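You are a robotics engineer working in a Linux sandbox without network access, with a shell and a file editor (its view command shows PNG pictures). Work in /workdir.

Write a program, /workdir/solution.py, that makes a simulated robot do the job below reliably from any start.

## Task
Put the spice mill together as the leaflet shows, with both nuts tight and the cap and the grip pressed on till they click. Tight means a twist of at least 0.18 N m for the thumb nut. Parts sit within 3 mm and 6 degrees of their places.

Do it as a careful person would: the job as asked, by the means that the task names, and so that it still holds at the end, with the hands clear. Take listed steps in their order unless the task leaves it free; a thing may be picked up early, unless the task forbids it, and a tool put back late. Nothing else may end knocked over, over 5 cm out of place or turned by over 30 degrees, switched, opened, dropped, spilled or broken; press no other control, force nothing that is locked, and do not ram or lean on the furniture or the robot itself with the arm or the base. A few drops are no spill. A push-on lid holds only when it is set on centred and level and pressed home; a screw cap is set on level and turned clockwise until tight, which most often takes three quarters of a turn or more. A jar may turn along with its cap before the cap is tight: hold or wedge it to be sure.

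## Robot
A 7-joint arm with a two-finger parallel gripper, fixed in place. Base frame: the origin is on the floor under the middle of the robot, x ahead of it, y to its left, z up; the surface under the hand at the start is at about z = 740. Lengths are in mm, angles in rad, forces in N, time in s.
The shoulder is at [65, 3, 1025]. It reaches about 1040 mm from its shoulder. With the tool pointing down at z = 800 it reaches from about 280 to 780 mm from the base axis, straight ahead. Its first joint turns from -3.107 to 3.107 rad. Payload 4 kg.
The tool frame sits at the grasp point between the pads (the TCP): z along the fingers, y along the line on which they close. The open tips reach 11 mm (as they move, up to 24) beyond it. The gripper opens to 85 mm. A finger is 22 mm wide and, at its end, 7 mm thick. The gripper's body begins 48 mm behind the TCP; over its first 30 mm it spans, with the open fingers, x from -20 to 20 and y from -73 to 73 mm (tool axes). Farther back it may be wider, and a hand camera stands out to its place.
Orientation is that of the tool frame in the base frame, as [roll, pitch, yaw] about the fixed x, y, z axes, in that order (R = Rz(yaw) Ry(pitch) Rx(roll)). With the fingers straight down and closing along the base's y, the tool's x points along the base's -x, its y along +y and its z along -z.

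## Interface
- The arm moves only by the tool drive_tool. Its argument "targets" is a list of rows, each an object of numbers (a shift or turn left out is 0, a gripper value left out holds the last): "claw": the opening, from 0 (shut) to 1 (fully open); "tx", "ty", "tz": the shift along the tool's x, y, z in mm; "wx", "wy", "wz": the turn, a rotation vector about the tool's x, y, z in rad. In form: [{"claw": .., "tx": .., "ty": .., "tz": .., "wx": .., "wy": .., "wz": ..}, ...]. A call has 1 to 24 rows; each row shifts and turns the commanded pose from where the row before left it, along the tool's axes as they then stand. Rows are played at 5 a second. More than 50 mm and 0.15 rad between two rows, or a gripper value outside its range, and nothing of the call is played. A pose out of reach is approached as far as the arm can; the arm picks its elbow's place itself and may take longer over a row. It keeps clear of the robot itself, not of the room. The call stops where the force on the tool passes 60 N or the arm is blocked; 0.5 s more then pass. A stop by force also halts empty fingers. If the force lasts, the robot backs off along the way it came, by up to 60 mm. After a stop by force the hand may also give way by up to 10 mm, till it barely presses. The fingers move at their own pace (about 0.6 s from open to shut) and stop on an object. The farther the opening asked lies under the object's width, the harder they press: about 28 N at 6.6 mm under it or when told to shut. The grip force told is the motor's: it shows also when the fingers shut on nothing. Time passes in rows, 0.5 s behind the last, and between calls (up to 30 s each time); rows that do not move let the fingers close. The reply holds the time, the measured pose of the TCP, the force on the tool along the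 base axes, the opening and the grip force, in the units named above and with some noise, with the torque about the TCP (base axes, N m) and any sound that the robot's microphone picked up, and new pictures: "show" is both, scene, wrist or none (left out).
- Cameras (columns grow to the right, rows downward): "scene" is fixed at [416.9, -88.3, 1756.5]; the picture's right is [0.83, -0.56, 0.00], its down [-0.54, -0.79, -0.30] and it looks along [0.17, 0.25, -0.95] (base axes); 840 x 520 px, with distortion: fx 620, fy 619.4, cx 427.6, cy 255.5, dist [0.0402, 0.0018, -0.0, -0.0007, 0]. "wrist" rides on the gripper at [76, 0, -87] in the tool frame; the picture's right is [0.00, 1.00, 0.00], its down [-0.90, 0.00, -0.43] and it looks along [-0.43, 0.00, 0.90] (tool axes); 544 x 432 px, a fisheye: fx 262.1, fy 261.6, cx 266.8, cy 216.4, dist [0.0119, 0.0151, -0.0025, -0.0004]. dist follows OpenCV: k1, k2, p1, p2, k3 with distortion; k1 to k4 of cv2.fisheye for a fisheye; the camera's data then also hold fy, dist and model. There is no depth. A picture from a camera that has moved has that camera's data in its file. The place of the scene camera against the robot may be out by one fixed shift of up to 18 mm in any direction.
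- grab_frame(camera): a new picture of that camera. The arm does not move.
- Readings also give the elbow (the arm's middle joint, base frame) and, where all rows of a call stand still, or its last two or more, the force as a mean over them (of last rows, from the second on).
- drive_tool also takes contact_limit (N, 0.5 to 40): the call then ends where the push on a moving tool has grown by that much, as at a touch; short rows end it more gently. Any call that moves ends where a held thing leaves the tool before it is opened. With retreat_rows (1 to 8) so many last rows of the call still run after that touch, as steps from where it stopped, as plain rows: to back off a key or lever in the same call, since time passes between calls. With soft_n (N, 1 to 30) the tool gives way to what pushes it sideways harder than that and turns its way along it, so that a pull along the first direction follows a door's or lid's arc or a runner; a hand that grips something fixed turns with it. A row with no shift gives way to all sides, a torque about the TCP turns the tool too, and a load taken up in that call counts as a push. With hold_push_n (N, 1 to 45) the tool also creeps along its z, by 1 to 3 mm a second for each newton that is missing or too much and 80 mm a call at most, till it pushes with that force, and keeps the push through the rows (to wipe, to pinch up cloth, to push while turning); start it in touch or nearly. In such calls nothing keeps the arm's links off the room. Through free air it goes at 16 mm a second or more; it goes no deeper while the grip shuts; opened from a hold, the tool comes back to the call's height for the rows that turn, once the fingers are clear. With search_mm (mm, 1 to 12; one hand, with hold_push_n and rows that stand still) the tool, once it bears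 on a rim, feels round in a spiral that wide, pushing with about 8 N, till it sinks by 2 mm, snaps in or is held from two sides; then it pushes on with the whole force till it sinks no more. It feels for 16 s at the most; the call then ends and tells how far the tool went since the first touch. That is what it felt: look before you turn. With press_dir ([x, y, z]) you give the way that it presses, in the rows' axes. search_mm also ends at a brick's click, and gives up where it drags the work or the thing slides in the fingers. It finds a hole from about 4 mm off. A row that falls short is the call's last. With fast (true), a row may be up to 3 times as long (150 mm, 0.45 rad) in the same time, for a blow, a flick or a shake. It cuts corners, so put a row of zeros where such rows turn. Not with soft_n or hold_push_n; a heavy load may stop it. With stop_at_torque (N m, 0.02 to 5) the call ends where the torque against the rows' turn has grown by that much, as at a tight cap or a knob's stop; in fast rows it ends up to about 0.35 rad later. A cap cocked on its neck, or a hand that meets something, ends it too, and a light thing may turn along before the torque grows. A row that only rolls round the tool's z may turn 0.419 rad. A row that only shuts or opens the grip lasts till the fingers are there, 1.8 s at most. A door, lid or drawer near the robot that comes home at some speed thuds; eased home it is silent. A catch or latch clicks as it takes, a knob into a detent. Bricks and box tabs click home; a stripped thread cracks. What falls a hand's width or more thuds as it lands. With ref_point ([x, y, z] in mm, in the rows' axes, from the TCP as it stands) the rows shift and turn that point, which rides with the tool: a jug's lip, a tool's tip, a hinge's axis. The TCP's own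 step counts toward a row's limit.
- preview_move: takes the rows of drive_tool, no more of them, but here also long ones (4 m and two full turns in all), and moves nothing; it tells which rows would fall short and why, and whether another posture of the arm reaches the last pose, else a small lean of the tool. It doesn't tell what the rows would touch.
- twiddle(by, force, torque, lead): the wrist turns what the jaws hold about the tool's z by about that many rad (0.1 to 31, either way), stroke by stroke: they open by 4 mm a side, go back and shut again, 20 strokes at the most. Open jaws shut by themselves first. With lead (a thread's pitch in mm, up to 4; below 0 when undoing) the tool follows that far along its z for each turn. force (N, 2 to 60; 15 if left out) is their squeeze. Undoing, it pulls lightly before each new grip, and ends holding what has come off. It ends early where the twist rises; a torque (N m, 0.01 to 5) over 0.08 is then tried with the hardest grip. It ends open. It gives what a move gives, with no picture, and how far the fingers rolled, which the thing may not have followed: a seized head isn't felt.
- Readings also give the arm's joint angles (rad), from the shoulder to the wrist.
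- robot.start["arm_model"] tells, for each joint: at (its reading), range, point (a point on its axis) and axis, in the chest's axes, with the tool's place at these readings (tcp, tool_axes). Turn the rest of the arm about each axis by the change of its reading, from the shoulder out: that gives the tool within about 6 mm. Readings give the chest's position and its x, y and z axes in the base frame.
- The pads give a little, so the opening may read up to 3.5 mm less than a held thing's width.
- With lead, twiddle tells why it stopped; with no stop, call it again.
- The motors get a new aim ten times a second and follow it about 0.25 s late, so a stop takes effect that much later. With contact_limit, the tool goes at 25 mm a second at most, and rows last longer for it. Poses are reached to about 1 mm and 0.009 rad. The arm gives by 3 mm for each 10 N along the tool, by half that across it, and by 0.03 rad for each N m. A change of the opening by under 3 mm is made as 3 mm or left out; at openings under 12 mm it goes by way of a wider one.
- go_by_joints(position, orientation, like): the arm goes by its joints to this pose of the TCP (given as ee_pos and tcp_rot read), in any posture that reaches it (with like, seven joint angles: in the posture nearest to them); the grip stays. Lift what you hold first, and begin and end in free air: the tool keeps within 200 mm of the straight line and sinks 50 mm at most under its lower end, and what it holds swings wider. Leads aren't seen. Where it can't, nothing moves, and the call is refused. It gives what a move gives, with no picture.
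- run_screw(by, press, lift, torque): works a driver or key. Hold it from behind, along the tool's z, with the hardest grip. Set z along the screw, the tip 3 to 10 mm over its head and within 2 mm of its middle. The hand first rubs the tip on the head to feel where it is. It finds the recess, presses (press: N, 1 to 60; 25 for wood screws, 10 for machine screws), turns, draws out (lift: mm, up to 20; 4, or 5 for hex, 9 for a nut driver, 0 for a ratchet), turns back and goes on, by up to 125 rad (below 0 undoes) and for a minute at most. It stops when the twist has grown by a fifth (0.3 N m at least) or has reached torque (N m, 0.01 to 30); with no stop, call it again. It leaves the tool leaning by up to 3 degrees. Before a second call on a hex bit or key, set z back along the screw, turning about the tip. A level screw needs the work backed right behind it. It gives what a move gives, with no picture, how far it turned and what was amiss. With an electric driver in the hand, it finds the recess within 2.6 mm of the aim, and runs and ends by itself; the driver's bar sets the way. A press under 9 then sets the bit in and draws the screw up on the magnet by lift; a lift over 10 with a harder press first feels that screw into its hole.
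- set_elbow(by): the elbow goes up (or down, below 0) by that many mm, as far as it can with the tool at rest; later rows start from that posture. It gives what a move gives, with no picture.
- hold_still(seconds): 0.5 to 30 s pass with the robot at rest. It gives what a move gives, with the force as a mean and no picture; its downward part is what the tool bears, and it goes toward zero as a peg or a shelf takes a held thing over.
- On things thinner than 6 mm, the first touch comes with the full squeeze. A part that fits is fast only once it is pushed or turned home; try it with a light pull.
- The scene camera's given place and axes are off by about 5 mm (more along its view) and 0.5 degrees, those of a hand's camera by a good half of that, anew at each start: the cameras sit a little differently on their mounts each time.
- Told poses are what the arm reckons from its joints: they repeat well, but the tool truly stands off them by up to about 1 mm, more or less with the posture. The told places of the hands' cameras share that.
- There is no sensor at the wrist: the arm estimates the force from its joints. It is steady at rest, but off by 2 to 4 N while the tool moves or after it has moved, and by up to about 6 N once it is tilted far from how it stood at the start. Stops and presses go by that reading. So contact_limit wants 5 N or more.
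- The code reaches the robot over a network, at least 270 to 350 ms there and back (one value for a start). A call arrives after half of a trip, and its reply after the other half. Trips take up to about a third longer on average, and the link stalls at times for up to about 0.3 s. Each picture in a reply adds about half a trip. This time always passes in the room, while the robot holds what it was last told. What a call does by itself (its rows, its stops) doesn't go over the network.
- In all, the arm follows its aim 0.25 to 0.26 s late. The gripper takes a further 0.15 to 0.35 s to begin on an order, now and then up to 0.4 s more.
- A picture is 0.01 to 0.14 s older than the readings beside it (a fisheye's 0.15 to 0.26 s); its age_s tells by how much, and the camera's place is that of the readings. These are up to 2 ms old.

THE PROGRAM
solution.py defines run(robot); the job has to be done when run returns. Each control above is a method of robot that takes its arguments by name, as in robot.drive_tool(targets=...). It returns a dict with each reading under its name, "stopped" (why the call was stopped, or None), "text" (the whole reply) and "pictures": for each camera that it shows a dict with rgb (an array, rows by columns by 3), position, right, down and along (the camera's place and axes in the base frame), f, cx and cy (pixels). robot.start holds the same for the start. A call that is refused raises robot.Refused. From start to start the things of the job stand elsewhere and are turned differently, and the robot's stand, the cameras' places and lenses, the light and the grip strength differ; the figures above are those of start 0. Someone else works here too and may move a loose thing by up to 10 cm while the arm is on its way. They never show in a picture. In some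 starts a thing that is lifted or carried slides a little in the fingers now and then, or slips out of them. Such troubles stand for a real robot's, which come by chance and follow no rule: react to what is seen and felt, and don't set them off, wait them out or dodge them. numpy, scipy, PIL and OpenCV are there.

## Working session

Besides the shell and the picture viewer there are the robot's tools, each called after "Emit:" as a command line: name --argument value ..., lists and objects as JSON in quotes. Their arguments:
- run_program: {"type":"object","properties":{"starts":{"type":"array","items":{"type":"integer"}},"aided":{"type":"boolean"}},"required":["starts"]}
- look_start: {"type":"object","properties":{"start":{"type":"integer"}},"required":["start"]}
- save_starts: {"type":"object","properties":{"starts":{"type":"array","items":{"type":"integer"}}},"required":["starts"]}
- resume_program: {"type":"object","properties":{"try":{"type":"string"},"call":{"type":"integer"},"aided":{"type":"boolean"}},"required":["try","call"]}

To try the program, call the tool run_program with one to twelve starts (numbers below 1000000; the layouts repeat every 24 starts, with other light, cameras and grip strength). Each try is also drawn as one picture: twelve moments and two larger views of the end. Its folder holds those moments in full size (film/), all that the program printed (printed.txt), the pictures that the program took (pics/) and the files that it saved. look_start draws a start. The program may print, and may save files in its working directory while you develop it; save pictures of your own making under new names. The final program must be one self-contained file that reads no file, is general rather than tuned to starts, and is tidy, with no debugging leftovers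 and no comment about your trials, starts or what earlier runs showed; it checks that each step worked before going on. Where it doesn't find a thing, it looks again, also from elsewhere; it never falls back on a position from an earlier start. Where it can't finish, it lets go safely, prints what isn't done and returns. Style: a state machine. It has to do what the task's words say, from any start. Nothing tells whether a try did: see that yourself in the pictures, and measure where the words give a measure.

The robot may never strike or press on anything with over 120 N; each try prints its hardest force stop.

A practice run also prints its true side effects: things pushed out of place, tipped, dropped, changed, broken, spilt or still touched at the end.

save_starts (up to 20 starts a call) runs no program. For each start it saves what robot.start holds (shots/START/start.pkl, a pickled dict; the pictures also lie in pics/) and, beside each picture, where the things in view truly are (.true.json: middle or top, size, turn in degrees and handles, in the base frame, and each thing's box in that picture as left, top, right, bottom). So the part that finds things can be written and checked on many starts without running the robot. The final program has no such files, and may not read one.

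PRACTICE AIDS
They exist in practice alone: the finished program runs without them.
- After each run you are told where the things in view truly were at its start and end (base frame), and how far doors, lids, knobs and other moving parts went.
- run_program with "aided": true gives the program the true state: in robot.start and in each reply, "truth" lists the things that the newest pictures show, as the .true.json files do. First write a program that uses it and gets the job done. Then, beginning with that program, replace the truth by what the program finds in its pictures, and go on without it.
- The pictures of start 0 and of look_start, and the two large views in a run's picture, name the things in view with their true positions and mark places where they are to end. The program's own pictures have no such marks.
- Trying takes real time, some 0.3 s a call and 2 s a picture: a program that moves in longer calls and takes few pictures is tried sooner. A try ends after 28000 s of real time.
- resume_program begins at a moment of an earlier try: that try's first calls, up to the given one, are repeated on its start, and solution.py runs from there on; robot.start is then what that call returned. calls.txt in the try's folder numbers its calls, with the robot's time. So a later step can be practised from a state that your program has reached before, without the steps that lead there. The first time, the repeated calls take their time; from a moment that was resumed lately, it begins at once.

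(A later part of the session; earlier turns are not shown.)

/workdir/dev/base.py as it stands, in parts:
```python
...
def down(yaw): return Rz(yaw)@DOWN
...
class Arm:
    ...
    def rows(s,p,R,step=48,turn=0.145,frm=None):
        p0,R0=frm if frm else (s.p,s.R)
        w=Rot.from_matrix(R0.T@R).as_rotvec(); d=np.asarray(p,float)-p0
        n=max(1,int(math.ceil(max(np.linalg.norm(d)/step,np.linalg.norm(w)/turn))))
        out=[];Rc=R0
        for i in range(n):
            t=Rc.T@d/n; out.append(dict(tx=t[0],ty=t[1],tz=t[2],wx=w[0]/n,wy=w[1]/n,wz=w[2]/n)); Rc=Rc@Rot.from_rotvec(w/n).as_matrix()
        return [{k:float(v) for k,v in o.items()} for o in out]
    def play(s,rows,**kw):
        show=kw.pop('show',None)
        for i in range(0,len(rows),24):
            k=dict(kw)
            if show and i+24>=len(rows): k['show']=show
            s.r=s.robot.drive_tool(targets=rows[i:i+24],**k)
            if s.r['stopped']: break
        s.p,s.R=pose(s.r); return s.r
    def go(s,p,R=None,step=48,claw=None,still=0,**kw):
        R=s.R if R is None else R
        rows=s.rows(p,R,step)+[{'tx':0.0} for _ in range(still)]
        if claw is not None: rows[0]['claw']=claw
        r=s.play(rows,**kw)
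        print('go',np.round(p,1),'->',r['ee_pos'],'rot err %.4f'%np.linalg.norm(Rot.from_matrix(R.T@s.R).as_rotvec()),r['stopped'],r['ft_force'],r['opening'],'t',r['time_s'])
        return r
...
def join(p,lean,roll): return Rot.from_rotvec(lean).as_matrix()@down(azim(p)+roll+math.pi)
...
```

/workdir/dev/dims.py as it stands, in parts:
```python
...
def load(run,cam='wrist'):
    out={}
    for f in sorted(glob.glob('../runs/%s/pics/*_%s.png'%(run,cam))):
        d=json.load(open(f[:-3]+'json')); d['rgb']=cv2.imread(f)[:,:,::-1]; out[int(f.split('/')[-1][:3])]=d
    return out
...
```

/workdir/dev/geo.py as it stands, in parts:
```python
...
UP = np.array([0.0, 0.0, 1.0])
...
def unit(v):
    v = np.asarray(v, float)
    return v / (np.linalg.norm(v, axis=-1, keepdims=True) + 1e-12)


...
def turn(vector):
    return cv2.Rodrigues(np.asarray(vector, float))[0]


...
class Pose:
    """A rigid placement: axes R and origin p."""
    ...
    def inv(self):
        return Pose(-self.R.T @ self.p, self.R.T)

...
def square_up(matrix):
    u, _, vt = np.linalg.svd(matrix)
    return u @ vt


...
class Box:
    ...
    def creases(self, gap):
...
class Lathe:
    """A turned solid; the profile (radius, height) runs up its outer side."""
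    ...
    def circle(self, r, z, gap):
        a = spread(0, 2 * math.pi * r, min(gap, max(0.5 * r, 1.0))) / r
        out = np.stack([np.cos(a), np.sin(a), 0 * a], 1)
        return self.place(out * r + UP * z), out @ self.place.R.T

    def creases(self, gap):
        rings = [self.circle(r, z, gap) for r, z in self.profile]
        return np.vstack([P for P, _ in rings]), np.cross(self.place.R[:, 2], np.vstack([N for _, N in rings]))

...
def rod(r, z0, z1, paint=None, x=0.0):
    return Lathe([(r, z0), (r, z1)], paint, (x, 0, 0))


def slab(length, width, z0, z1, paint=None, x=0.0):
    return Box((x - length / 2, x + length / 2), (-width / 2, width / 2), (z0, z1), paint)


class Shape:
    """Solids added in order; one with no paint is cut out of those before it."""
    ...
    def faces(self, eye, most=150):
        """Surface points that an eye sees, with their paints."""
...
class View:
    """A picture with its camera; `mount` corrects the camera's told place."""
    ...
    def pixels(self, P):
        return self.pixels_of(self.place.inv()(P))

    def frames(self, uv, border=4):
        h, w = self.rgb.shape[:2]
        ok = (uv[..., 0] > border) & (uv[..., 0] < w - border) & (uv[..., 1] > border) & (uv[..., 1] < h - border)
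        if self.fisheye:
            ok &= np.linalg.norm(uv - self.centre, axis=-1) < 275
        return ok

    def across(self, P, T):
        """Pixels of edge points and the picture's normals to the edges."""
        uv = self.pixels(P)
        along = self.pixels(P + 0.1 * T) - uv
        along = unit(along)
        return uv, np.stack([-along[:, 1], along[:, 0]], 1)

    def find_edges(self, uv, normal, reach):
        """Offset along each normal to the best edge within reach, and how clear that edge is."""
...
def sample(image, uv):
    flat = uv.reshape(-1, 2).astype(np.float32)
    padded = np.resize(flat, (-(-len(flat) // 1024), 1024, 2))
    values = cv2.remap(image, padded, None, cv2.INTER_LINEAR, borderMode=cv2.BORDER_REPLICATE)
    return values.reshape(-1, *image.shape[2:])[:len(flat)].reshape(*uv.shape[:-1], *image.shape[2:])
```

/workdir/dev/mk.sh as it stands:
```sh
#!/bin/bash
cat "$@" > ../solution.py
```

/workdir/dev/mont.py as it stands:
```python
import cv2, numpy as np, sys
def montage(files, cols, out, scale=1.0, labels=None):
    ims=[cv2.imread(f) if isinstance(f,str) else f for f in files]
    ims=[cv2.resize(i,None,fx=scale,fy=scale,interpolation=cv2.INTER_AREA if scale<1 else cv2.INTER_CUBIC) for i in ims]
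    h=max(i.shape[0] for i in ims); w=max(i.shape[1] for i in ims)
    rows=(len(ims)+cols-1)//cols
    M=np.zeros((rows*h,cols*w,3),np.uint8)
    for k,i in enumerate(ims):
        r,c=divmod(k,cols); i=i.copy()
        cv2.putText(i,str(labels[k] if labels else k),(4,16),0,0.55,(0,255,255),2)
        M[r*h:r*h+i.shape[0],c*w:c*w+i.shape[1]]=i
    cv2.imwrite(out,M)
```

View /workdir/dev/m1.png

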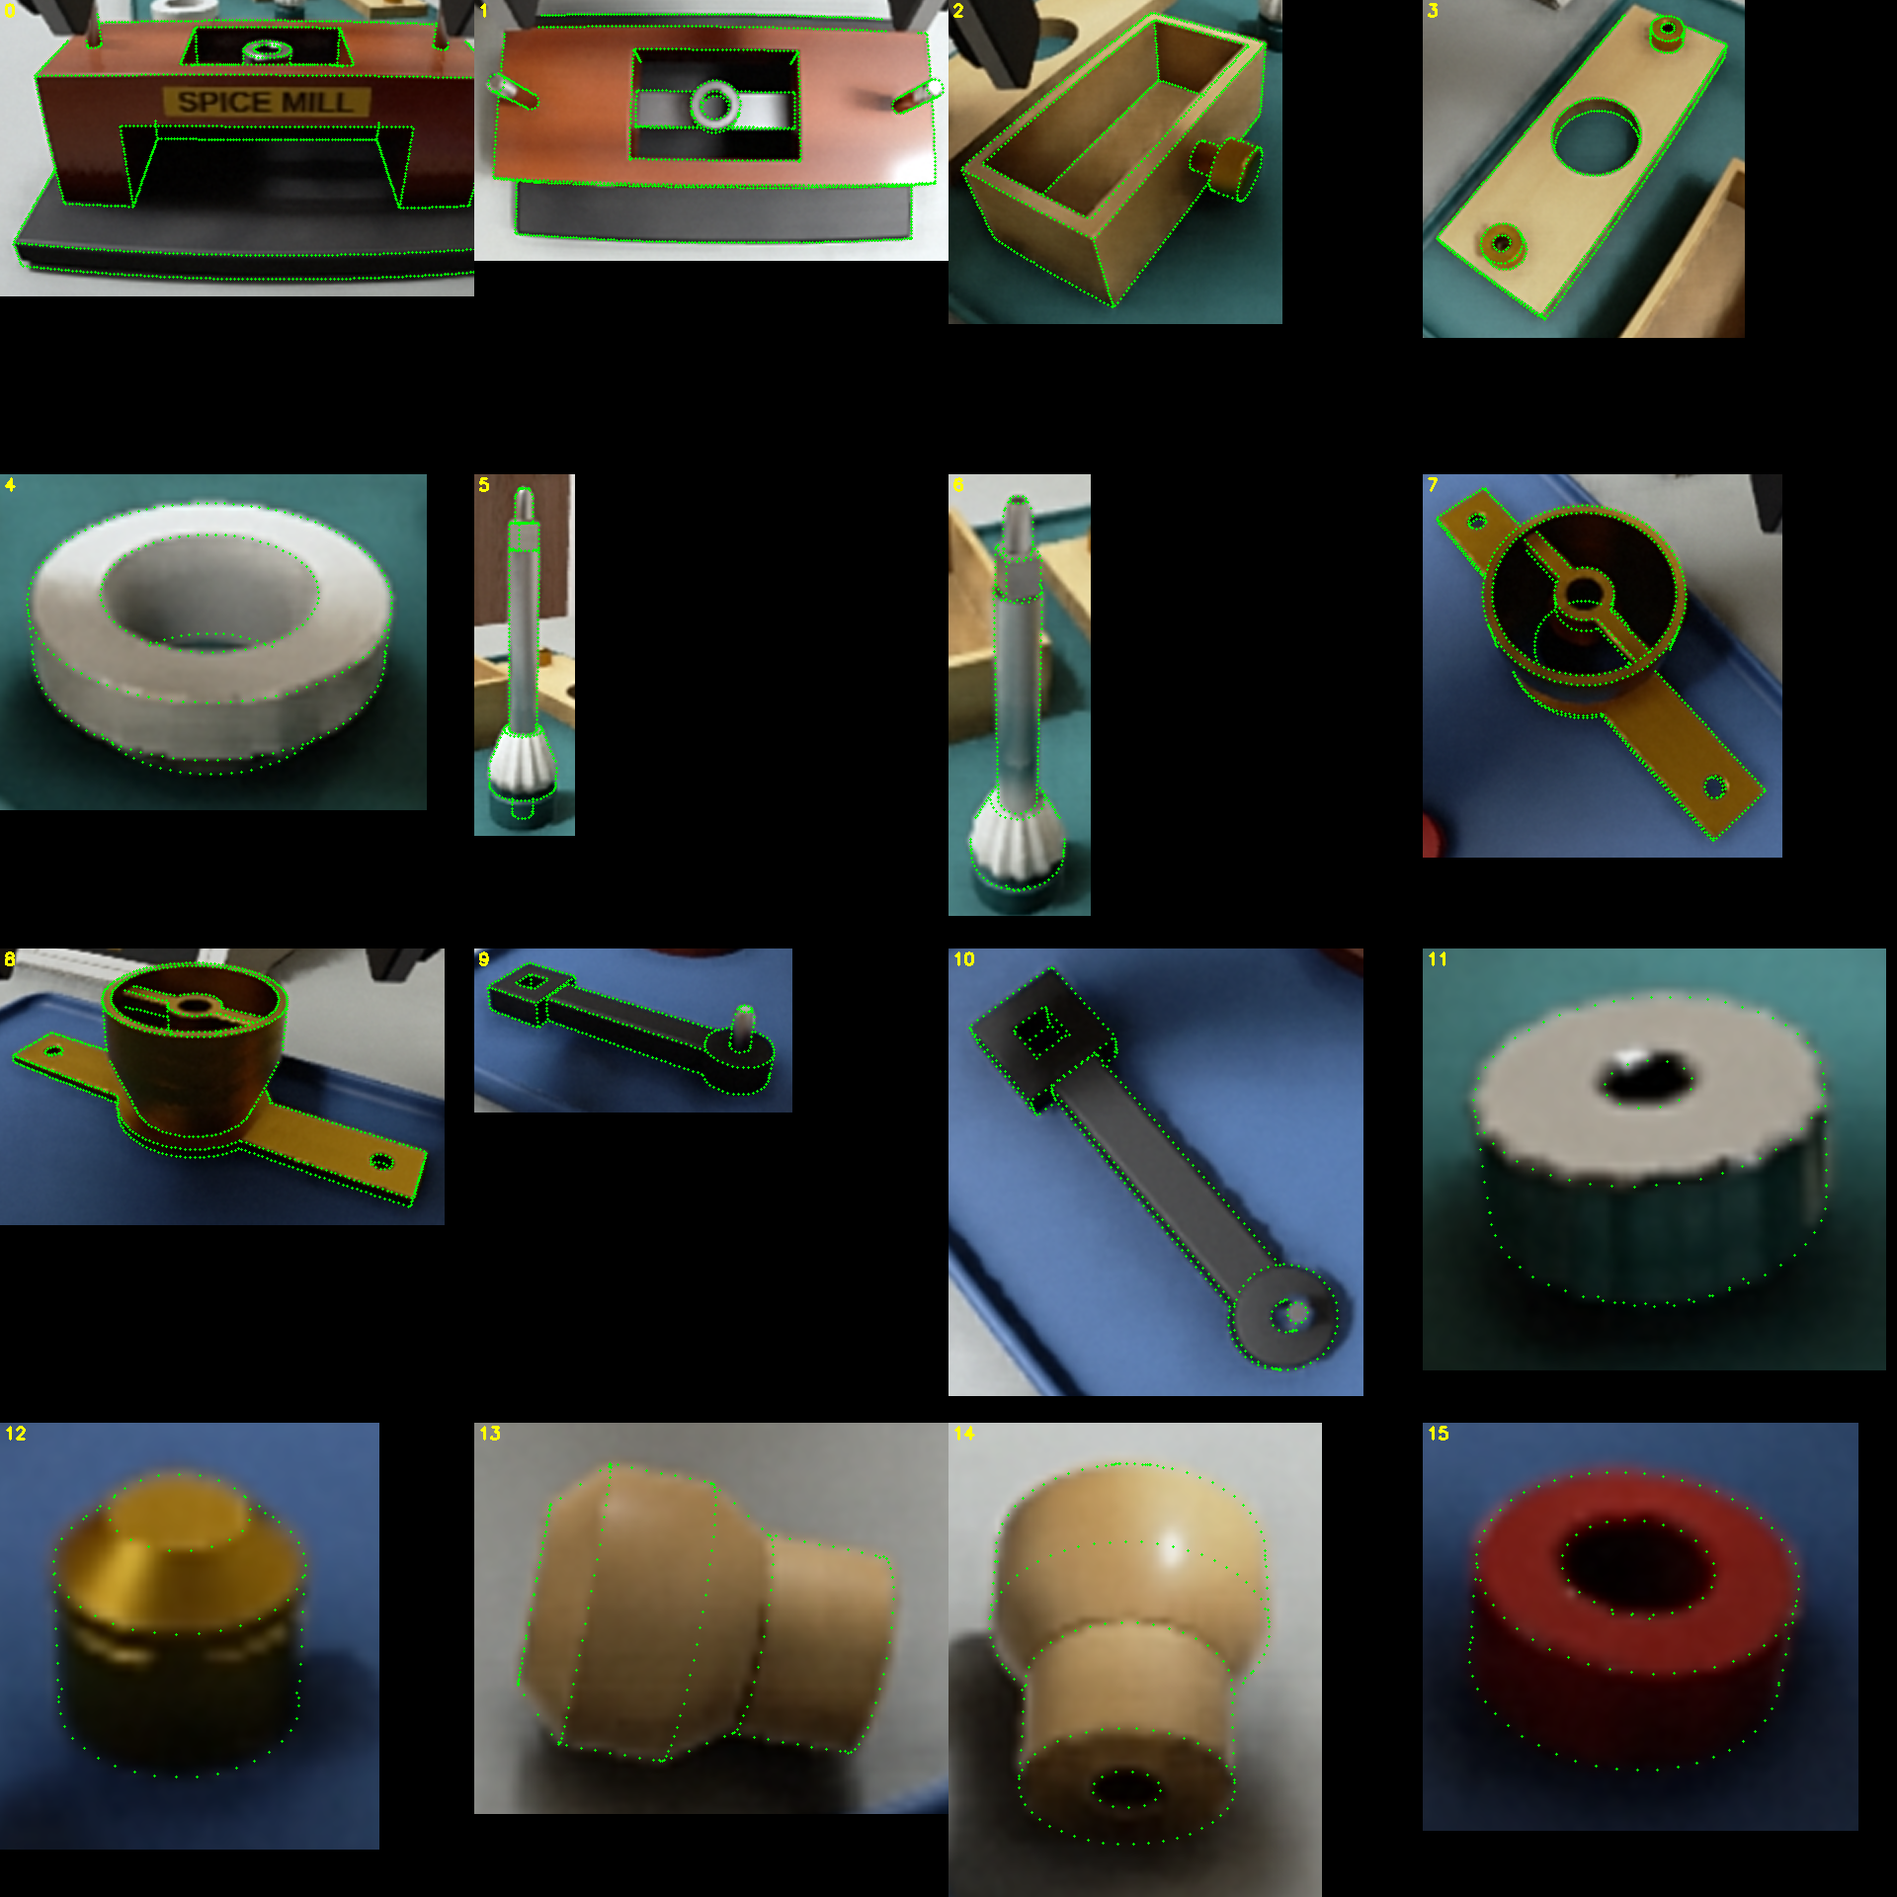

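```bash
cd /workdir/dev; cat > e3.py <<'E'
def pr(a,tag,p,R):
    print(tag,'dp',np.round(a.p-p,2),'dw',np.round(Rot.from_matrix(a.R@R.T).as_rotvec()*1000,1),a.r['ft_force'],a.r.get('mean force'),a.r['opening'],a.r['stopped'])
def run(robot):
    a=Arm(robot)
    Z={'tx':0.0}
    p=np.array([480,0,900.]); R=join(p,np.zeros(3),0.0)
    a.go(p,R); pr(a,'go',p,R)
    for i in range(3):
        a.play([Z,Z]); pr(a,'still',p,R)
    for i in range(4):
        a.play(a.rows(p,R)); pr(a,'corr',p,R)
    for i in range(6):
        p=p+np.array([0.3,0,0]); a.play([{'tx':0.3}]); pr(a,'step x',p,R)
    for i in range(4):
        p=p+np.array([0,0,-3]); a.play([{'tz':3.0}]); pr(a,'step z',p,R)
    for i in range(3):
        p=p+np.array([0,0,-10]); a.play([{'tz':10.0}],contact_limit=6); pr(a,'step z',p,R)
    for c in (0.8,0.6,0.4,0.25,0.12,0.0,1.0):
        a.play([{'claw':c},Z,Z,Z],show='wrist'); pr(a,'claw %.2f'%c,p,R)
    print(a.r['text'])
    yaw=math.radians(-13); B=np.array([594.6,13.3,0]); R=down(yaw+math.pi)
    a.go(B+[0,0,880],R); a.go(B+[0,0,795],R,show='wrist')
    a.play([{'claw':0.0}]); print(a.r['text'])
    a.go(B+[0,0,830],R,step=10,still=3,show='wrist'); print(a.r['text'])
    R=join([460,0,0],np.zeros(3),1.57)
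    a.go([460,0,830],R,step=20,still=3,show='wrist')
    a.go([460,0,790],R,step=5,contact_limit=6); print(a.r['text'])
    a.play([{'claw':1.0}]); a.go([460,0,900],R,show='both')
    print(robot.preview_move(targets=[{'tx':500.0,'tz':100.0}]))
E
./mk.sh base.py e3.py
```

```text
(no output)
```

Emit:
run_program --starts '[3]' --aided true

```text
start 3: the program ran to its end; ended at 66 s after 37 calls; force stops 0; side effects: none; picture: runs/005_start3/film.png
truly, at the start (base frame, mm): spice mill body middle [594.0, 14.0, 792.0], turned -13.0 degrees; spice catcher middle [660.0, 342.0, 762.0], turned -88.0 degrees; mill deck middle [758.0, 305.0, 756.0], turned -88.0 degrees; grinding ring middle [578.0, 240.0, 755.0], turned -88.0 degrees; grinding spindle middle [663.0, 232.0, 805.0], turned -88.0 degrees; brass hopper middle [748.0, -216.0, 767.0], turned -90.0 degrees; hopper cover middle [659.0, -156.0, 750.0], turned -90.0 degrees; red collar middle [658.0, -236.0, 750.0], turned -90.0 degrees; crank arm middle [567.0, -174.0, 756.0], turned -90.0 degrees; thumb nut middle [573.0, 380.0, 752.0], turned -88.0 degrees; thumb nut middle [575.0, 318.0, 752.0], turned -88.0 degrees; spindle cap middle [658.0, -296.0, 753.0], turned -90.0 degrees; crank grip middle [493.0, -216.0, 753.0], turned 60.0 degrees; teal mill tray middle [666.0, 303.0, 749.0], turned -88.0 degrees
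truly, at the end (base frame, mm): spice mill body middle [460.0, -1.0, 792.0], turned 90.0 degrees; spice catcher middle [660.0, 342.0, 762.0], turned -88.0 degrees; mill deck middle [758.0, 305.0, 756.0], turned -88.0 degrees; grinding ring middle [578.0, 240.0, 755.0], turned -88.0 degrees; grinding spindle middle [663.0, 232.0, 805.0], turned -88.0 degrees; brass hopper middle [748.0, -216.0, 767.0], turned -90.0 degrees; hopper cover middle [659.0, -156.0, 750.0], turned -90.0 degrees; red collar middle [658.0, -236.0, 750.0], turned -90.0 degrees; crank arm middle [567.0, -174.0, 756.0], turned -90.0 degrees; thumb nut middle [573.0, 380.0, 752.0], turned -88.0 degrees; thumb nut middle [575.0, 318.0, 752.0], turned -88.0 degrees; spindle cap middle [658.0, -296.0, 753.0], turned -90.0 degrees; crank grip middle [493.0, -216.0, 753.0], turned 60.0 degrees; blue mill tray middle [656.0, -216.0, 746.0], turned -90.0 degrees; teal mill tray middle [666.0, 303.0, 749.0], turned -88.0 degrees
0.0, 1.0]]
stopped in row 9: the force on the tool changed by as much as was asked; the commanded pose now lies on the row's line, as far along as the tool got
go [460   0 900] -> [459.8, -0.1, 900.7] rot err 0.0044 None [-0.5, 0.1, -0.7] 85.1 t 64.6
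{'stopped': None, 'text': 'every row is in reach', 'every row is in reach': '', 'truth': [{'name': 'spice mill body', 'centre': [460.0, -1.0, 792.0], 'size': [190.0, 110.0, 104.0], 'yaw': 90.0, 'tilt': 0, 'foot_top_z': [740.0, 843.0]}, {'name': 'spice catcher', 'centre': [660.0, 342.0, 762.0], 'size': [102.0, 69.0, 34.0], 'yaw': -88.0, 'tilt': 0, 'foot_top_z': [745.0, 779.0]}, {'name': 'mill deck', 'centre': [758.0, 305.0, 756.0], 'size': [164.0, 58.0, 22.0], 'yaw': -88.0, 'tilt': 0, 'foot_top_z': [745.0, 767.0]}, {'name': 'grinding ring', 'centre': [578.0, 240.0, 755.0], 'size': [54.0, 54.0, 20.0], 'yaw': -88.0, 'tilt': 0, 'foot_top_z': [745.0, 765.0]}, {'name': 'grinding spindle', 'centre': [663.0, 232.0, 805.0], 'size': [26.0, 26.0, 120.0], 'yaw': -88.0, 'tilt': 0, 'foot_top_z': [745.0, 865.0]}, {'name': 'brass hopper', 'centre': [748.0, -216.0, 767.0], 'size': [162.0, 58.0, 44.0], 'yaw': -90.0, 'tilt': 0, 'foot_top_z': [745.0, 789.0]}, {'name': 'hopper cover', 'centre': [659.0, -156.0, 750.0], 'size': [58.0, 58.0, 10.0], 'yaw': -90.0, 'tilt': 0, 'foot_top_z': [745.0, 755.0]}, {'name': 'red collar', 'centre': [658.0, -236.0, 750.0], 'size': [24.0, 24.0, 10.0], 'yaw': -90.0, 'tilt': 0, 'foot_top_z': [745.0, 755.0]}, {'name': 'crank arm', 'centre': [567.0, -174.0, 756.0], 'size': [96.0, 22.0, 22.0], 'yaw': -90.0, 'tilt': 0, 'foot_top_z': [745.0, 767.0]}, {'name': 'thumb nut', 'centre': [573.0, 380.0, 752.0], 'size': [26.0, 26.0, 15.0], 'yaw': -88.0, 'tilt': 0, 'foot_top_z': [745.0, 760.0]}, {'name': 'thumb nut', 'centre': [575.0, 318.0, 752.0], 'size': [26.0, 26.0, 15.0], 'yaw': -88.0, 'tilt': 0, 'foot_top_z': [745.0, 760.0]}, {'name': 'spindle cap', 'centre': [658.0, -296.0, 753.0], 'size': [18.0, 18.0, 17.0], 'yaw': -90.0, 'tilt': 0, 'foot_top_z': [745.0, 762.0]}, {'name':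 'crank grip', 'centre': [493.0, -216.0, 753.0], 'size': [28.0, 28.0, 34.0], 'yaw': 60.0, 'tilt': 78, 'foot_top_z': [736.0, 770.0]}, {'name': 'blue mill tray', 'centre': [656.0, -216.0, 746.0], 'size': [240.0, 270.0, 12.0], 'yaw': -90.0, 'tilt': 0, 'foot_top_z': [740.0, 752.0]}, {'name': 'teal mill tray', 'centre': [666.0, 303.0, 749.0], 'size': [240.0, 270.0, 18.0], 'yaw': -88.0, 'tilt': 0, 'foot_top_z': [740.0, 758.0]}], 'pictures': {}}
```

```bash
cd /workdir; head -75 runs/005_start3/printed.txt | cut -c1-220
```

```text
go [480.   0. 900.] -> [479.7, -0.0, 899.0] rot err 0.0062 None [1.2, 0.6, 0.4] 85.1 t 5.3
go dp [-0.3 -0.  -1. ] dw [ 3.6  4.  -3. ] [1.2, 0.6, 0.4] None 85.1 None
still dp [-0.1 -0.  -0.5] dw [ 3.6  2.  -0. ] [1.4, 0.9, 0.5] [1.32, 0.9, 0.5] 85.1 None
still dp [-0.1 -0.  -0.6] dw [ 3.6  2.  -0. ] [1.3, 0.8, 0.5] [1.31, 0.88, 0.5] 85.1 None
still dp [-0.1 -0.  -0.6] dw [ 3.6  2.  -0. ] [1.2, 0.9, 0.5] [1.31, 0.88, 0.5] 85.1 None
corr dp [-0.4  0.3  0.7] dw [-5.6 -2.  -0. ] [1.2, -0.1, 0.5] None 85.1 None
corr dp [-0.2  0.  -0.8] dw [ 3.6  2.  -0. ] [0.8, 0.3, 0.4] None 85.1 None
corr dp [ 0.2 -0.8  1. ] dw [ 3.6  2.  -0. ] [0.3, 0.6, -0.2] None 85.1 None
corr dp [ 0.3  0.8 -0.6] dw [-5.6 -2.  -0. ] [1.5, 0.4, 0.9] None 85.1 None
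step x dp [ 0.1  0.7 -0.5] dw [-5.6 -4.  -0. ] [1.4, 0.4, 0.8] None 85.1 None
step x dp [-0.2  0.7 -0.5] dw [-5.6 -4.  -0. ] [1.4, 0.4, 0.9] None 85.1 None
step x dp [-0.5  0.7 -0.5] dw [-5.6 -4.  -0. ] [1.5, 0.4, 0.9] None 85.1 None
step x dp [ 0.3  0.5 -0.7] dw [-5.6 -4.  -0. ] [1.2, 0.9, 0.7] None 85.1 None
step x dp [-0.1  0.6 -0.6] dw [-5.6 -4.  -0. ] [1.2, 0.9, 0.8] None 85.1 None
step x dp [-0.4  0.6 -0.6] dw [-5.6 -4.  -0. ] [1.2, 0.9, 0.7] None 85.1 None
step z dp [-0.2  0.3 -0.4] dw [-3.6 -4.  -0. ] [1.3, 0.5, 1.9] None 85.1 None
step z dp [ 0.2  0.5 -0.7] dw [-5.6 -4.  -0. ] [1.9, 0.2, 1.9] None 85.1 None
step z dp [0.4 0.6 0. ] dw [-3.6 -4.  -0. ] [1.9, -0.5, 2.3] None 85.1 None
step z dp [-0.   0.4 -0.4] dw [-5.6 -2.  -0. ] [1.7, -0.3, 1.8] None 85.1 None
step z dp [-0.2  0.2 -0.4] dw [-5.6 -2.  -0. ] [1.7, -1.0, 0.9] None 85.1 None
step z dp [ 0.1  0.6 -0.3] dw [-5.6 -2.  -0. ] [0.6, -0.9, 1.9] None 85.1 None
step z dp [ 0.6  0.6 -0.5] dw [-5.6 -2.  -0. ] [0.4, -0.6, 0.8] None 85.1 None
claw 0.80 dp [ 0.5  0.8 -0.4] dw [-5.6 -4.  -0. ] [0.3, -0.6, 0.8] [0.4, -0.62, 0.77] 67.8 None
claw 0.60 dp [ 0.5  0.8 -0.4] dw [-5.6 -4.  -0. ] [0.3, -0.6, 0.9] [0.38, -0.61, 0.79] 51.2 None
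claw 0.40 dp [ 0.5  0.7 -0.4] dw [-5.6 -4.  -0. ] [0.4, -0.6, 0.9] [0.37, -0.61, 0.83] 33.9 None
claw 0.25 dp [ 0.5  0.7 -0.4] dw [-5.6 -4.  -0. ] [0.4, -0.6, 0.8] [0.37, -0.59, 0.81] 21.1 None
claw 0.12 dp [ 0.5  0.7 -0.4] dw [-5.6 -4.  -0. ] [0.4, -0.7, 0.8] [0.38, -0.6, 0.81] 9.9 None
claw 0.00 dp [ 0.5  0.7 -0.4] dw [-5.6 -4.  -0. ] [0.4, -0.6, 0.7] [0.37, -0.62, 0.8] 0.0 None
claw 1.00 dp [ 0.5  0.7 -0.4] dw [-5.6 -4.  -0. ] [0.4, -0.6, 0.8] [0.35, -0.58, 0.8] 85.1 None
time_s: 44.9
ee_pos: [482.3, 0.7, 857.6]
tcp_rot: [3.136, -0.004, 0.0]
ft_force: [0.4, -0.6, 0.8]
mean force: [0.35, -0.58, 0.8]
moment: [0.02, -0.14, 0.07]
opening: 85.1
grip_force: 0.1
joint angles: [0.368, 0.538, 0.524, 1.885, -0.354, 0.81, 0.34]
elbow: [266.1, 73.0, 1384.8]
joints allow a turn about the tool's z of: [4.189, -4.189]
chest position: [0.0, 0.0, 1024.7]
chest axes: [[1.0, 0.0, 0.0], [0.0, 1.0, 0.0], [0.0, 0.0, 1.0]]
go [594.6  13.3 880. ] -> [594.3, 13.3, 879.9] rot err 0.0045 None [-0.8, 0.1, -0.1] 85.1 t 46.5
go [594.6  13.3 795. ] -> [595.5, 13.0, 795.0] rot err 0.0016 None [0.4, 1.0, 1.4] 85.1 t 47.8
time_s: 50.0
ee_pos: [595.3, 14.0, 795.6]
tcp_rot: [-3.136, -0.002, -0.227]
ft_force: [1.2, 3.1, 0.7]
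mean force: [0.54, 2.32, 0.96]
moment: [-0.13, 0.03, -0.02]
opening: 57.9
grip_force: 21.9
joint angles: [0.318, 0.845, 0.513, 1.524, -0.492, 0.902, 0.134]
elbow: [363.0, 93.1, 1301.8]
joints allow a turn about the tool's z of: [3.665, -4.014]
chest position: [0.0, 0.1, 1024.7]
chest axes: [[1.0, 0.0, 0.0], [0.0, 1.0, -0.0001], [0.0, 0.0001, 1.0]]
go [594.6  13.3 830. ] -> [593.5, 12.1, 826.8] rot err 0.0036 None [0.5, -1.3, -17.5] 57.6 t 52.5
time_s: 52.5
ee_pos: [593.5, 12.1, 826.8]
tcp_rot: [3.138, 0.0, -0.227]
ft_force: [0.5, -1.3, -17.5]
mean force: [0.24, -1.12, -17.49]
moment: [0.01, -0.18, -0.03]
opening: 57.6
grip_force: 21.4
joint angles: [0.335, 0.796, 0.545, 1.506, -0.461, 0.97, 0.112]
elbow: [347.9, 94.2, 1317.0]
joints allow a turn about the tool's z of: [3.665, -4.014]
chest position: [0.3, 0.0, 1024.7]
chest axes: [[1.0, 0.0, -0.0004], [0.0, 1.0, 0.0], [0.0004, 0.0, 1.0]]
go [460   0 830] -> [461.6, 0.1, 832.4] rot err 0.0052 None [-0.2, 3.0, -19.1] 57.6 t 57.7
go [460   0 790] -> [459.6, -0.1, 796.5] rot err 0.0064 stopped in row 9: the force on the tool changed by as much as was asked; the commanded pose now lies on the row's line, as far along as the tool got [0.9, 0.5, -15.
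time_s: 60.7
ee_pos: [459.6, -0.1, 796.5]
```

```bash
cd /workdir/dev; cat > fing.py <<'E'
from dims import *
from mont import montage
poses,dims,mount,offs,mask=pickle.load(open('fit.pkl','rb'))
pics=load('005_start3'); ks=list(pics); print(ks)
CAM=Pose([76.0,-0.92,-86.8],square_up(np.array([[0,1,0],[-0.902,0,-0.4315],[-0.4315,0,0.902]]).T))
s=pickle.load(open('../shots/3/start.pkl','rb'))
T=Pose(s['ee_pos'],Rotation.from_euler('xyz',s['tcp_rot']).as_matrix()); c=T.inv()@View(s['pictures']['wrist']).told; print(c.p,c.R.T.round(4))
L=[]
for k,o in zip(ks[1:8],[67.8,51.2,33.9,21.1,9.9,0,85.1]):
    v=View(pics[k],mount); v.place=c@mount
    tip=11+math.sqrt(57**2-(o/2-5.5)**2)-43.4
    im=cv2.resize(v.rgb[:,:,::-1].astype(np.uint8),None,fx=3,fy=3,interpolation=cv2.INTER_CUBIC)
    im=(255*(im/255.)**0.6).astype(np.uint8)
    for sg in (-1,1):
        b=Box((-11,11),sorted((sg*o/2,sg*(o/2+7))),(tip-37.5,tip),'black'); P,_=b.creases(1.0)
        for u in v.pixels(P): cv2.circle(im,tuple(np.round((u+0.5)*3-0.5).astype(int)),1,(0,255,0),-1)
    L.append(im[3*230:,3*60:3*480])
montage([L[6],L[1],L[3],L[5]],2,'m1.png',0.78)
E
python3 fing.py
```

```text
[0, 27, 28, 29, 31, 32, 33, 35, 37, 40, 41, 46]
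[ 76.00063857  -0.91671453 -86.8015701 ] [[-2.100e-03  1.000e+00  7.000e-04]
 [-9.028e-01 -1.600e-03 -4.300e-01]
 [-4.300e-01 -1.500e-03  9.028e-01]]
```

View /workdir/dev/m1.png

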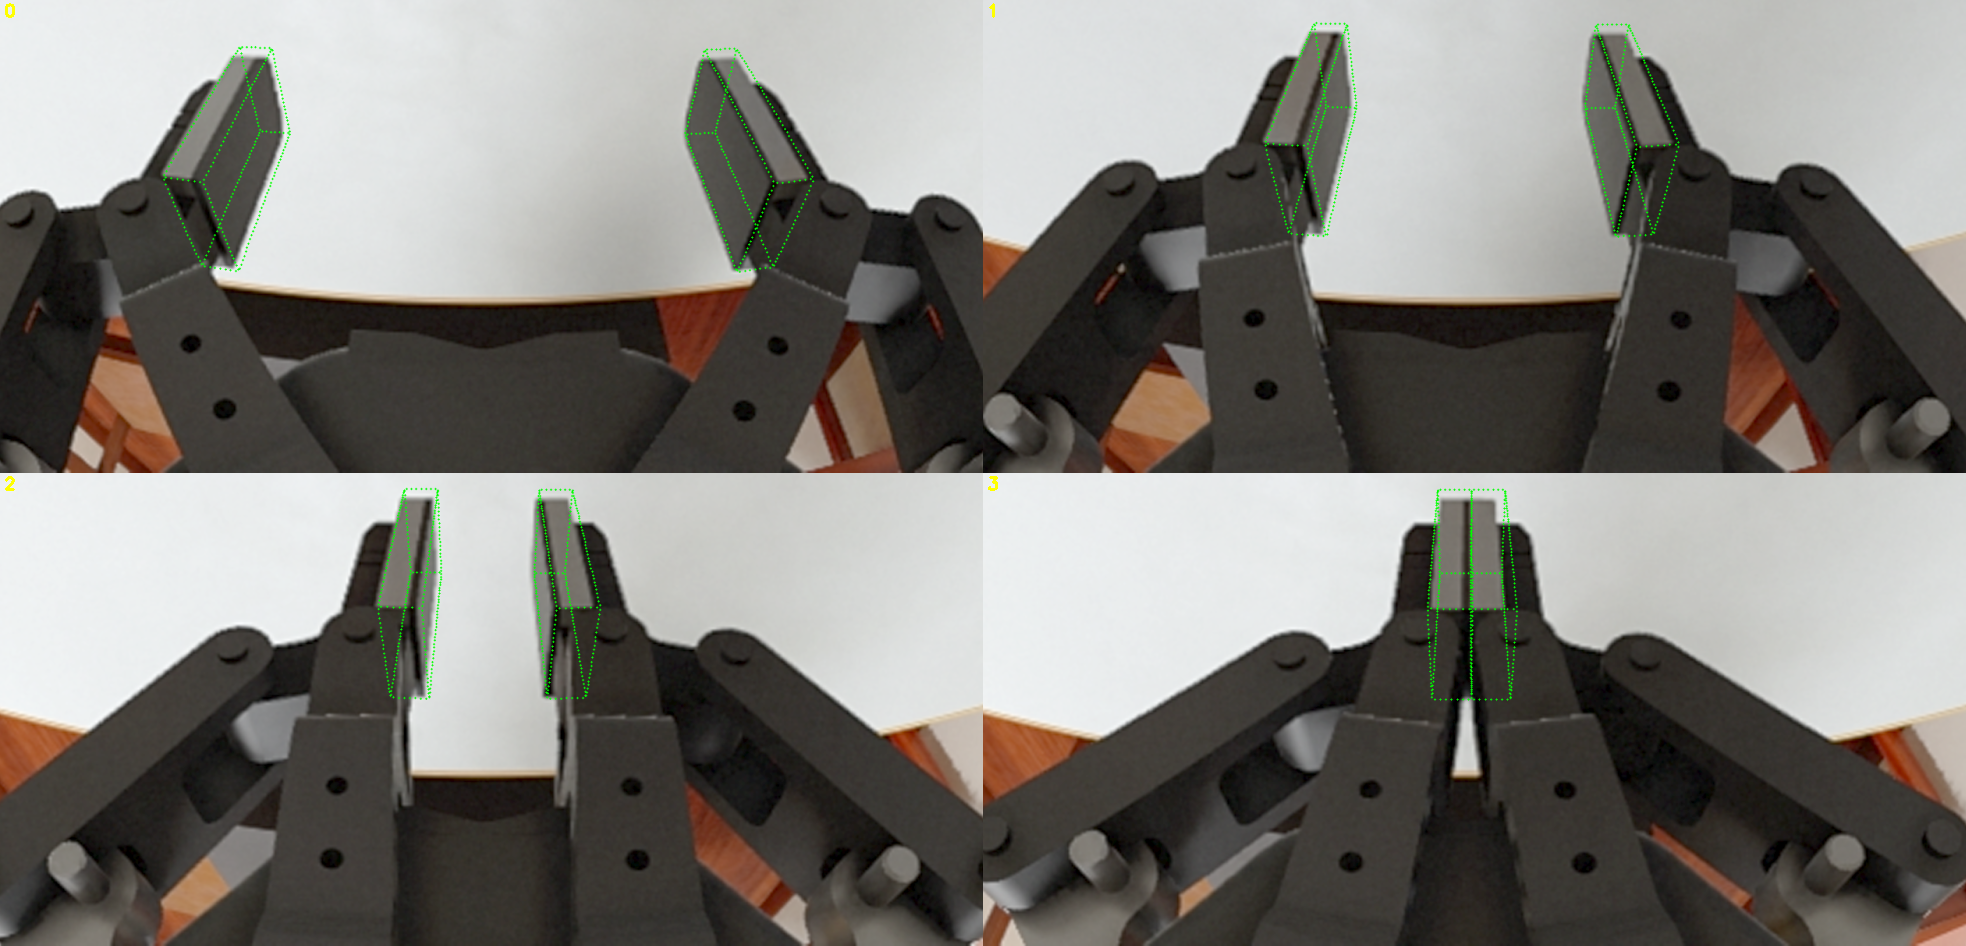

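```bash
cd /workdir/dev; cat > fing2.py <<'E'
from dims import *
from scipy.optimize import least_squares
poses,dims,mount,offs,mask=pickle.load(open('fit.pkl','rb'))
def pad(o,p):
    xn,xf,yi,yo,tip,top,tip2=p; P=[];T=[]
    def line(a,b,n=10):
        a=np.array(a,float);b=np.array(b,float); s=np.linspace(0.15,0.85,n)[:,None]; P.append(a+s*(b-a)); T.append(np.tile(unit(b-a),(n,1)))
    for s in (-1,1):
        i=s*(o/2+yi); u=s*(o/2+yo)
        line((xn,u,tip),(xn,u,top),6); line((xn,i,tip),(xn,u,tip),4); line((xn,i,top),(xn,u,top),4)
        line((xf,i,tip2),(xf,i,top),14); line((xn,i,tip2),(xf,i,tip2),14); line((xn,i,top),(xf,i,top),0)
    return np.vstack(P),np.vstack(T)
s=pickle.load(open('../shots/3/start.pkl','rb'))
def camt(s):
    T=Pose(s['ee_pos'],Rotation.from_euler('xyz',s['tcp_rot']).as_matrix()); return T.inv()@View(s['pictures']['wrist']).told
c=camt(s)
pics=load('005_start3'); v=View(pics[35]); v.place=c@mount
p=np.array([11,-11,0,7,9,-26,10.5]); 
for it in range(6):
    P,T=pad(85.1,p); uv,n=v.across(P,T); off,w=v.find_edges(uv,n,3); tg=uv+n*off[:,None]
    p0=p.copy(); f=lambda p:np.r_[w*np.einsum('ij,ij->i',v.pixels(pad(85.1,p)[0])-tg,n),(p[:2]-[11,-11])*5]
    p=least_squares(f,p,loss='soft_l1',f_scale=0.3).x
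print(p.round(2)); print(off.round(1).reshape(2,-1)); 
for i in range(24):
    s=pickle.load(open('../shots/%d/start.pkl'%i,'rb')); c=camt(s); v=View(s['pictures']['wrist']); x=np.zeros(6)
    P,T=pad(s['opening'],p)
    def mk(x): v.place=c@Pose(x[:3],turn(x[3:])); return v
    for reach in (8,6,4,3,2,2):
        uv,n=mk(x).across(P,T); off,w=v.find_edges(uv,n,reach); tg=uv+n*off[:,None]
        x=least_squares(lambda x:np.r_[w*np.einsum('ij,ij->i',mk(x).pixels(P)-tg,n),x[3:]/0.004],x,loss='soft_l1',f_scale=0.3,x_scale=[1,1,1,.01,.01,.01]).x
    print(i,'told',c.p.round(1),'fit',mk(x).place.p.round(1),(x[3:]*1000).round(1),np.median(abs(off)).round(2),w.mean().round(2),s['opening'])
E
python3 fing2.py
```

```text
[ 11.   -11.01   0.68   7.35   7.53 -26.23  12.59]
[[ 0.1  0.1  0.5  0.5  0.5  0.4 -0.1 -0.   0.2  0.1  0.5  0.2  0.1  0.2
   1.1  1.1  0.9  0.9  1.   0.9  0.7  0.9  1.   0.8  0.8  1.   0.8  0.9
   2.5  2.2  2.   2.1  1.9  1.7  1.9  1.8  1.7  2.   2.   1.8  1.9  2.2]
 [ 2.6 -1.1  2.5  2.7  2.8  3.  -0.  -0.1 -0.   1.2  0.1  0.2  0.3  0.2
   2.4  2.4  2.5  2.5  2.5  2.4  2.6  2.5  2.7  2.6  2.6  2.8  2.7  2.7
   0.4  1.   1.3  1.5  1.3  1.2  1.4  1.1  1.2  1.3  1.4  1.3  1.4  1.4]]
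0 told [ 75.5   0.4 -86.9] fit [ 78.6   0.7 -86.1] [0.7 0.4 2.5] 0.39 0.99 85.3
1 told [ 75.4  -0.2 -86.9] fit [ 75.8   0.  -87.2] [ 1.5 -0.7 -4.3] 0.22 0.97 85.2
2 told [ 75.8   1.  -86.8] fit [ 79.6   0.3 -93.2] [-1.   0.  12.4] 0.33 0.79 85.3
3 told [ 76.   -0.9 -86.8] fit [ 75.5   0.4 -86.6] [ 0.3 -0.4 -3.5] 0.23 0.96 85.1
4 told [ 76.5   1.  -86.6] fit [ 76.3  -2.2 -88. ] [ 0.3  0.1 -0.5] 0.27 0.98 85.2
5 told [ 76.   -0.8 -86.8] fit [ 76.1  -0.9 -83.9] [ -0.3  -0.2 -34.9] 0.29 0.77 85.1
6 told [ 77.1  -0.4 -87.2] fit [ 76.1  -0.9 -85.8] [ 0.5 -1.1 -2.7] 0.29 0.97 85.2
7 told [ 76.5  -1.2 -86.7] fit [ 78.4   0.8 -89.2] [0.1 0.1 0. ] 0.32 0.51 85.1
8 told [ 76.2  -0.7 -86.8] fit [ 76.   -0.6 -92. ] [-0.3  1.   1. ] 0.22 0.93 85.3
9 told [ 77.8  -0.5 -87. ] fit [ 74.3   2.5 -84.8] [0.6 0.4 0.2] 0.3 0.98 85.1
10 told [ 75.6  -0.6 -86.6] fit [ 76.9   0.8 -84.5] [-1.8  0.6 31.6] 0.31 0.91 85.1
11 told [ 77.   -0.1 -86.7] fit [ 75.6  -0.9 -84.8] [1.2 0.6 5.5] 0.43 0.89 85.2
12 told [ 76.1  -0.4 -86.9] fit [ 75.4   2.  -82.8] [-0.6  1.1 19.6] 0.21 0.9 85.2
13 told [ 77.1   0.7 -86.9] fit [ 74.9  -1.3 -85. ] [ 0.3 -0.4 -0.6] 0.31 1.0 85.2
14 told [ 75.7  -0.6 -86.6] fit [ 78.6   0.1 -87.1] [ 0.2 -0.5 -0.9] 0.2 1.0 85.1
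15 told [ 76.6  -0.6 -86.7] fit [ 76.3   1.8 -84.9] [1.  4.6 0.9] 0.17 0.96 85.1
16 told [ 75.5   0.2 -86.8] fit [ 75.9   0.  -86.4] [ -0.1  -0.3 -29. ] 0.3 0.83 85.1
17 told [ 75.8   0.9 -87.1] fit [ 73.2   1.2 -83.4] [-1.2  0.6 28.8] 0.2 0.89 85.1
18 told [ 76.9   0.8 -86.9] fit [ 76.1  -2.8 -86.6] [ -0.2  -0.3 -27. ] 0.58 0.41 85.3
19 told [ 76.6   0.2 -86.6] fit [ 77.    0.5 -84.5] [0.8 0.9 1.2] 0.34 0.97 85.2
20 told [ 76.2   0.7 -86.7] fit [ 77.1  -0.7 -85.4] [1.1 0.5 0.8] 0.31 0.99 85.1
21 told [ 77.3   0.8 -87. ] fit [ 78.9  -2.8 -90.1] [ 2.8  0.6 -0.4] 0.34 1.0 85.0
22 told [ 76.8  -0.4 -86.7] fit [ 76.9   2.8 -87.4] [ 0.3 -0.1 -1. ] 0.3 0.98 85.3
23 told [ 75.5  -0.3 -86.7] fit [ 75.1  -0.1 -87.9] [ 0.3 -0.3 -0.6] 0.3 1.0 85.3
```

```bash
cd /workdir/dev; cat > parts.py <<'E'


# ---------------------------------------------------------------- the things

STUD = 68.0
CRANK = 75.0
TRAY_FLOOR = 4.6


def both_ends(make):
    return [make(-STUD), make(STUD)]


def tray(paint):
    return Shape([slab(239, 269, 0, 12, paint), slab(232, 262, TRAY_FLOOR, 12)], gap=5)


SHAPES = {
    'body': Shape([slab(189.4, 109, 0, 12.3, 'black'), slab(163.9, 58, 12.3, 69, 'brown'),
                   slab(60.3, 40, 49.2, 69), Box((-52.25, 52.25), (-29, 23), (12.3, 49.2)),
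                   *both_ends(lambda x: rod(2.9, 69, 102.8, 'steel', x)),
                   slab(60.3, 13.8, 53, 57.6, 'steel'), rod(9, 57.6, 66.9, 'steel'), rod(5.1, 57.6, 66.9)], gap=2.5),
    'drawer': Shape([slab(101.6, 50.3, 0, 34, 'wood'), slab(92.3, 41, 4, 34),
                     Lathe([(5, 0), (5, 8.9), (8.75, 8.9), (8.75, 18.4)], 'brass', (0, -25.15, 19.8), (0, -1, 0))]),
    'deck': Shape([slab(164.2, 58.2, 0, 11.9, 'wood'), rod(20.9, 0, 11.9),
                   *both_ends(lambda x: rod(8.8, 11.9, 21.7, 'brass', x)),
                   *both_ends(lambda x: rod(3.55, 0, 21.7, None, x))]),
    'ring': Shape([Lathe([(20, 0), (20, 10), (27, 10), (27, 20)], 'white'), rod(16.1, 0, 20)], gap=1.5),
    'spindle': Shape([rod(4.5, 0, 13.7, 'steel'), Lathe([(12.6, 13.7), (12.6, 21.7), (6.9, 36.2)], 'white'),
                      rod(4.9, 36.2, 100, 'steel'), slab(7.2, 7.2, 100, 109, 'steel'),
                      Lathe([(2.85, 109), (2.85, 117), (1.6, 120)], 'steel')], gap=1.5),
    'hopper': Shape([slab(161.7, 24.1, 0, 3.7, 'brass'),
                     Lathe([(26.9, 0), (26.9, 3.7), (20.7, 3.7), (28.95, 26.6), (28.95, 44)], 'brass'),
                     Lathe([(17.7, 0), (26.2, 26.6), (26.2, 44)]), *both_ends(lambda x: rod(3.65, 0, 3.7, None, x)),
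                     slab(53, 4.8, 35, 40.5, 'brass'), rod(8.6, 32, 40.5, 'brass'), rod(5.5, 32, 40.5)], gap=1.5),
    'nut': Shape([Lathe([(8, 0), (8, 4.5), (12.65, 4.5), (12.65, 14.5)], 'steel'), rod(3.2, 0, 14.5)], gap=1.2),
    'cover': Shape([Lathe([(29, 0), (29, 7.9), (27, 10)], 'brown'), rod(5.45, 0, 10)], gap=1.5),
    'collar': Shape([rod(11.9, 0, 9.7, 'red'), rod(5.6, 0, 9.7)], gap=1.2),
    'arm': Shape([slab(21.8, 21.8, 0, 9.7, 'black'), Box((10.9, CRANK), (-5.75, 5.75), (0, 8.9), 'black'),
                  rod(9.95, 0, 9.7, 'black', CRANK), slab(8.2, 8.2, 0, 9.7),
                  Lathe([(2.9, 9.7), (2.9, 19), (1.75, 22)], 'steel', (CRANK, 0, 0))], gap=1.5),
    'cap': Shape([Lathe([(8.95, 0), (8.95, 12.9), (5, 17)], 'brass'), rod(3.2, 0, 12)], gap=1.0),
    'grip': Shape([Lathe([(10, 0), (10, 12), (14, 18.5), (14, 28.7), (9, 33.7)], 'wood'), rod(3.2, 0, 13)], gap=1.2),
    'teal tray': tray('teal'),
    'blue tray': tray('blue'),
}
E
cat > col.py <<'E'
exec(open('geo.py').read()+open('parts.py').read())
import pickle, json
NAMES={'spice mill body':'body','spice catcher':'drawer','mill deck':'deck','grinding ring':'ring','grinding spindle':'spindle','brass hopper':'hopper','hopper cover':'cover','red collar':'collar','crank arm':'arm','thumb nut':'nut','spindle cap':'cap','crank grip':'grip','blue mill tray':'blue tray','teal mill tray':'teal tray'}
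def tpose(t):
    n=NAMES[t['name']]; R=turn(UP*math.radians(t['yaw']))
    return n,Pose(np.array(t['centre'])-R@SHAPES[n].middle,R)
def balance(rgb):
    px=rgb[::3,::3].reshape(-1,3); g=px.mean(1); sat=(px.max(1)-px.min(1))/(g+1)
    px=px[(sat<0.25)&(g>90)&(px.max(1)<250)]
    return np.median(px/px.mean(1,keepdims=True),0),np.median(px.mean(1))
if __name__=='__main__':
  from collections import defaultdict
  D=defaultdict(list)
  for i in range(24):
    s=pickle.load(open('../shots/%d/start.pkl'%i,'rb'))
    v=View(s['pictures']['wrist']); wb,g=balance(v.rgb)
    for t in json.load(open('../shots/%d/pics/000_wrist.true.json'%i))['things']:
        if t['name'] not in NAMES or t['tilt']: continue
        n,p=tpose(t); P,c=SHAPES[n].faces(p.inv()(v.place.p)); uv=v.pixels(p(P))
        if not v.frames(uv).all() or uv[:,1].max()>250: continue
        for k in set(c):
            if (c==k).sum()<20: continue
            x=np.median(sample(v.smooth,uv[c==k]),0)/wb+8
            D[n,str(k)].append([math.log(x[0]/x[1]),math.log(x[2]/x[1]),(x.max()-8)/g])
  from dims import load
  poses,dims,mount,offs,mask=pickle.load(open('fit.pkl','rb'))
  for k,pic in load('004_start3').items():
    v=View(pic,mount); wb,g=balance(v.rgb)
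    for m,p in poses.items():
        n=m.rstrip('2'); P,c=SHAPES[n].faces(p.inv()(v.place.p)); uv=v.pixels(p(P))
        if not v.frames(uv).all() or np.linalg.norm(p.p-v.place.p)>300 or mask[uv[:,1].astype(int),uv[:,0].astype(int)].mean()>0.1: continue
        for kk in set(c):
            for x in sample(v.smooth,uv[c==kk])/wb+8: D[n,str(kk)+'*'].append([math.log(x[0]/x[1]),math.log(x[2]/x[1]),(x.max()-8)/g])
  np.set_printoptions(precision=2,suppress=True)
  for k in sorted(D,key=lambda k:k[::-1]):
    a=np.array(D[k]); q=np.percentile(a,[10,50,90],axis=0); print(k,len(a),'u',q[:,0],'v',q[:,1],'L',q[:,2])
E
python3 -c "
import pickle,sys
sys.path.insert(0,'.')
exec(open('col.py').read())
"
```

```text
Traceback (most recent call last):
  File "<string>", line 4, in <module>
    exec(open('col.py').read())
    ~~~~^^^^^^^^^^^^^^^^^^^^^^^
  File "<string>", line 20, in <module>
ValueError: zero-size array to reduction operation maximum which has no identity
```

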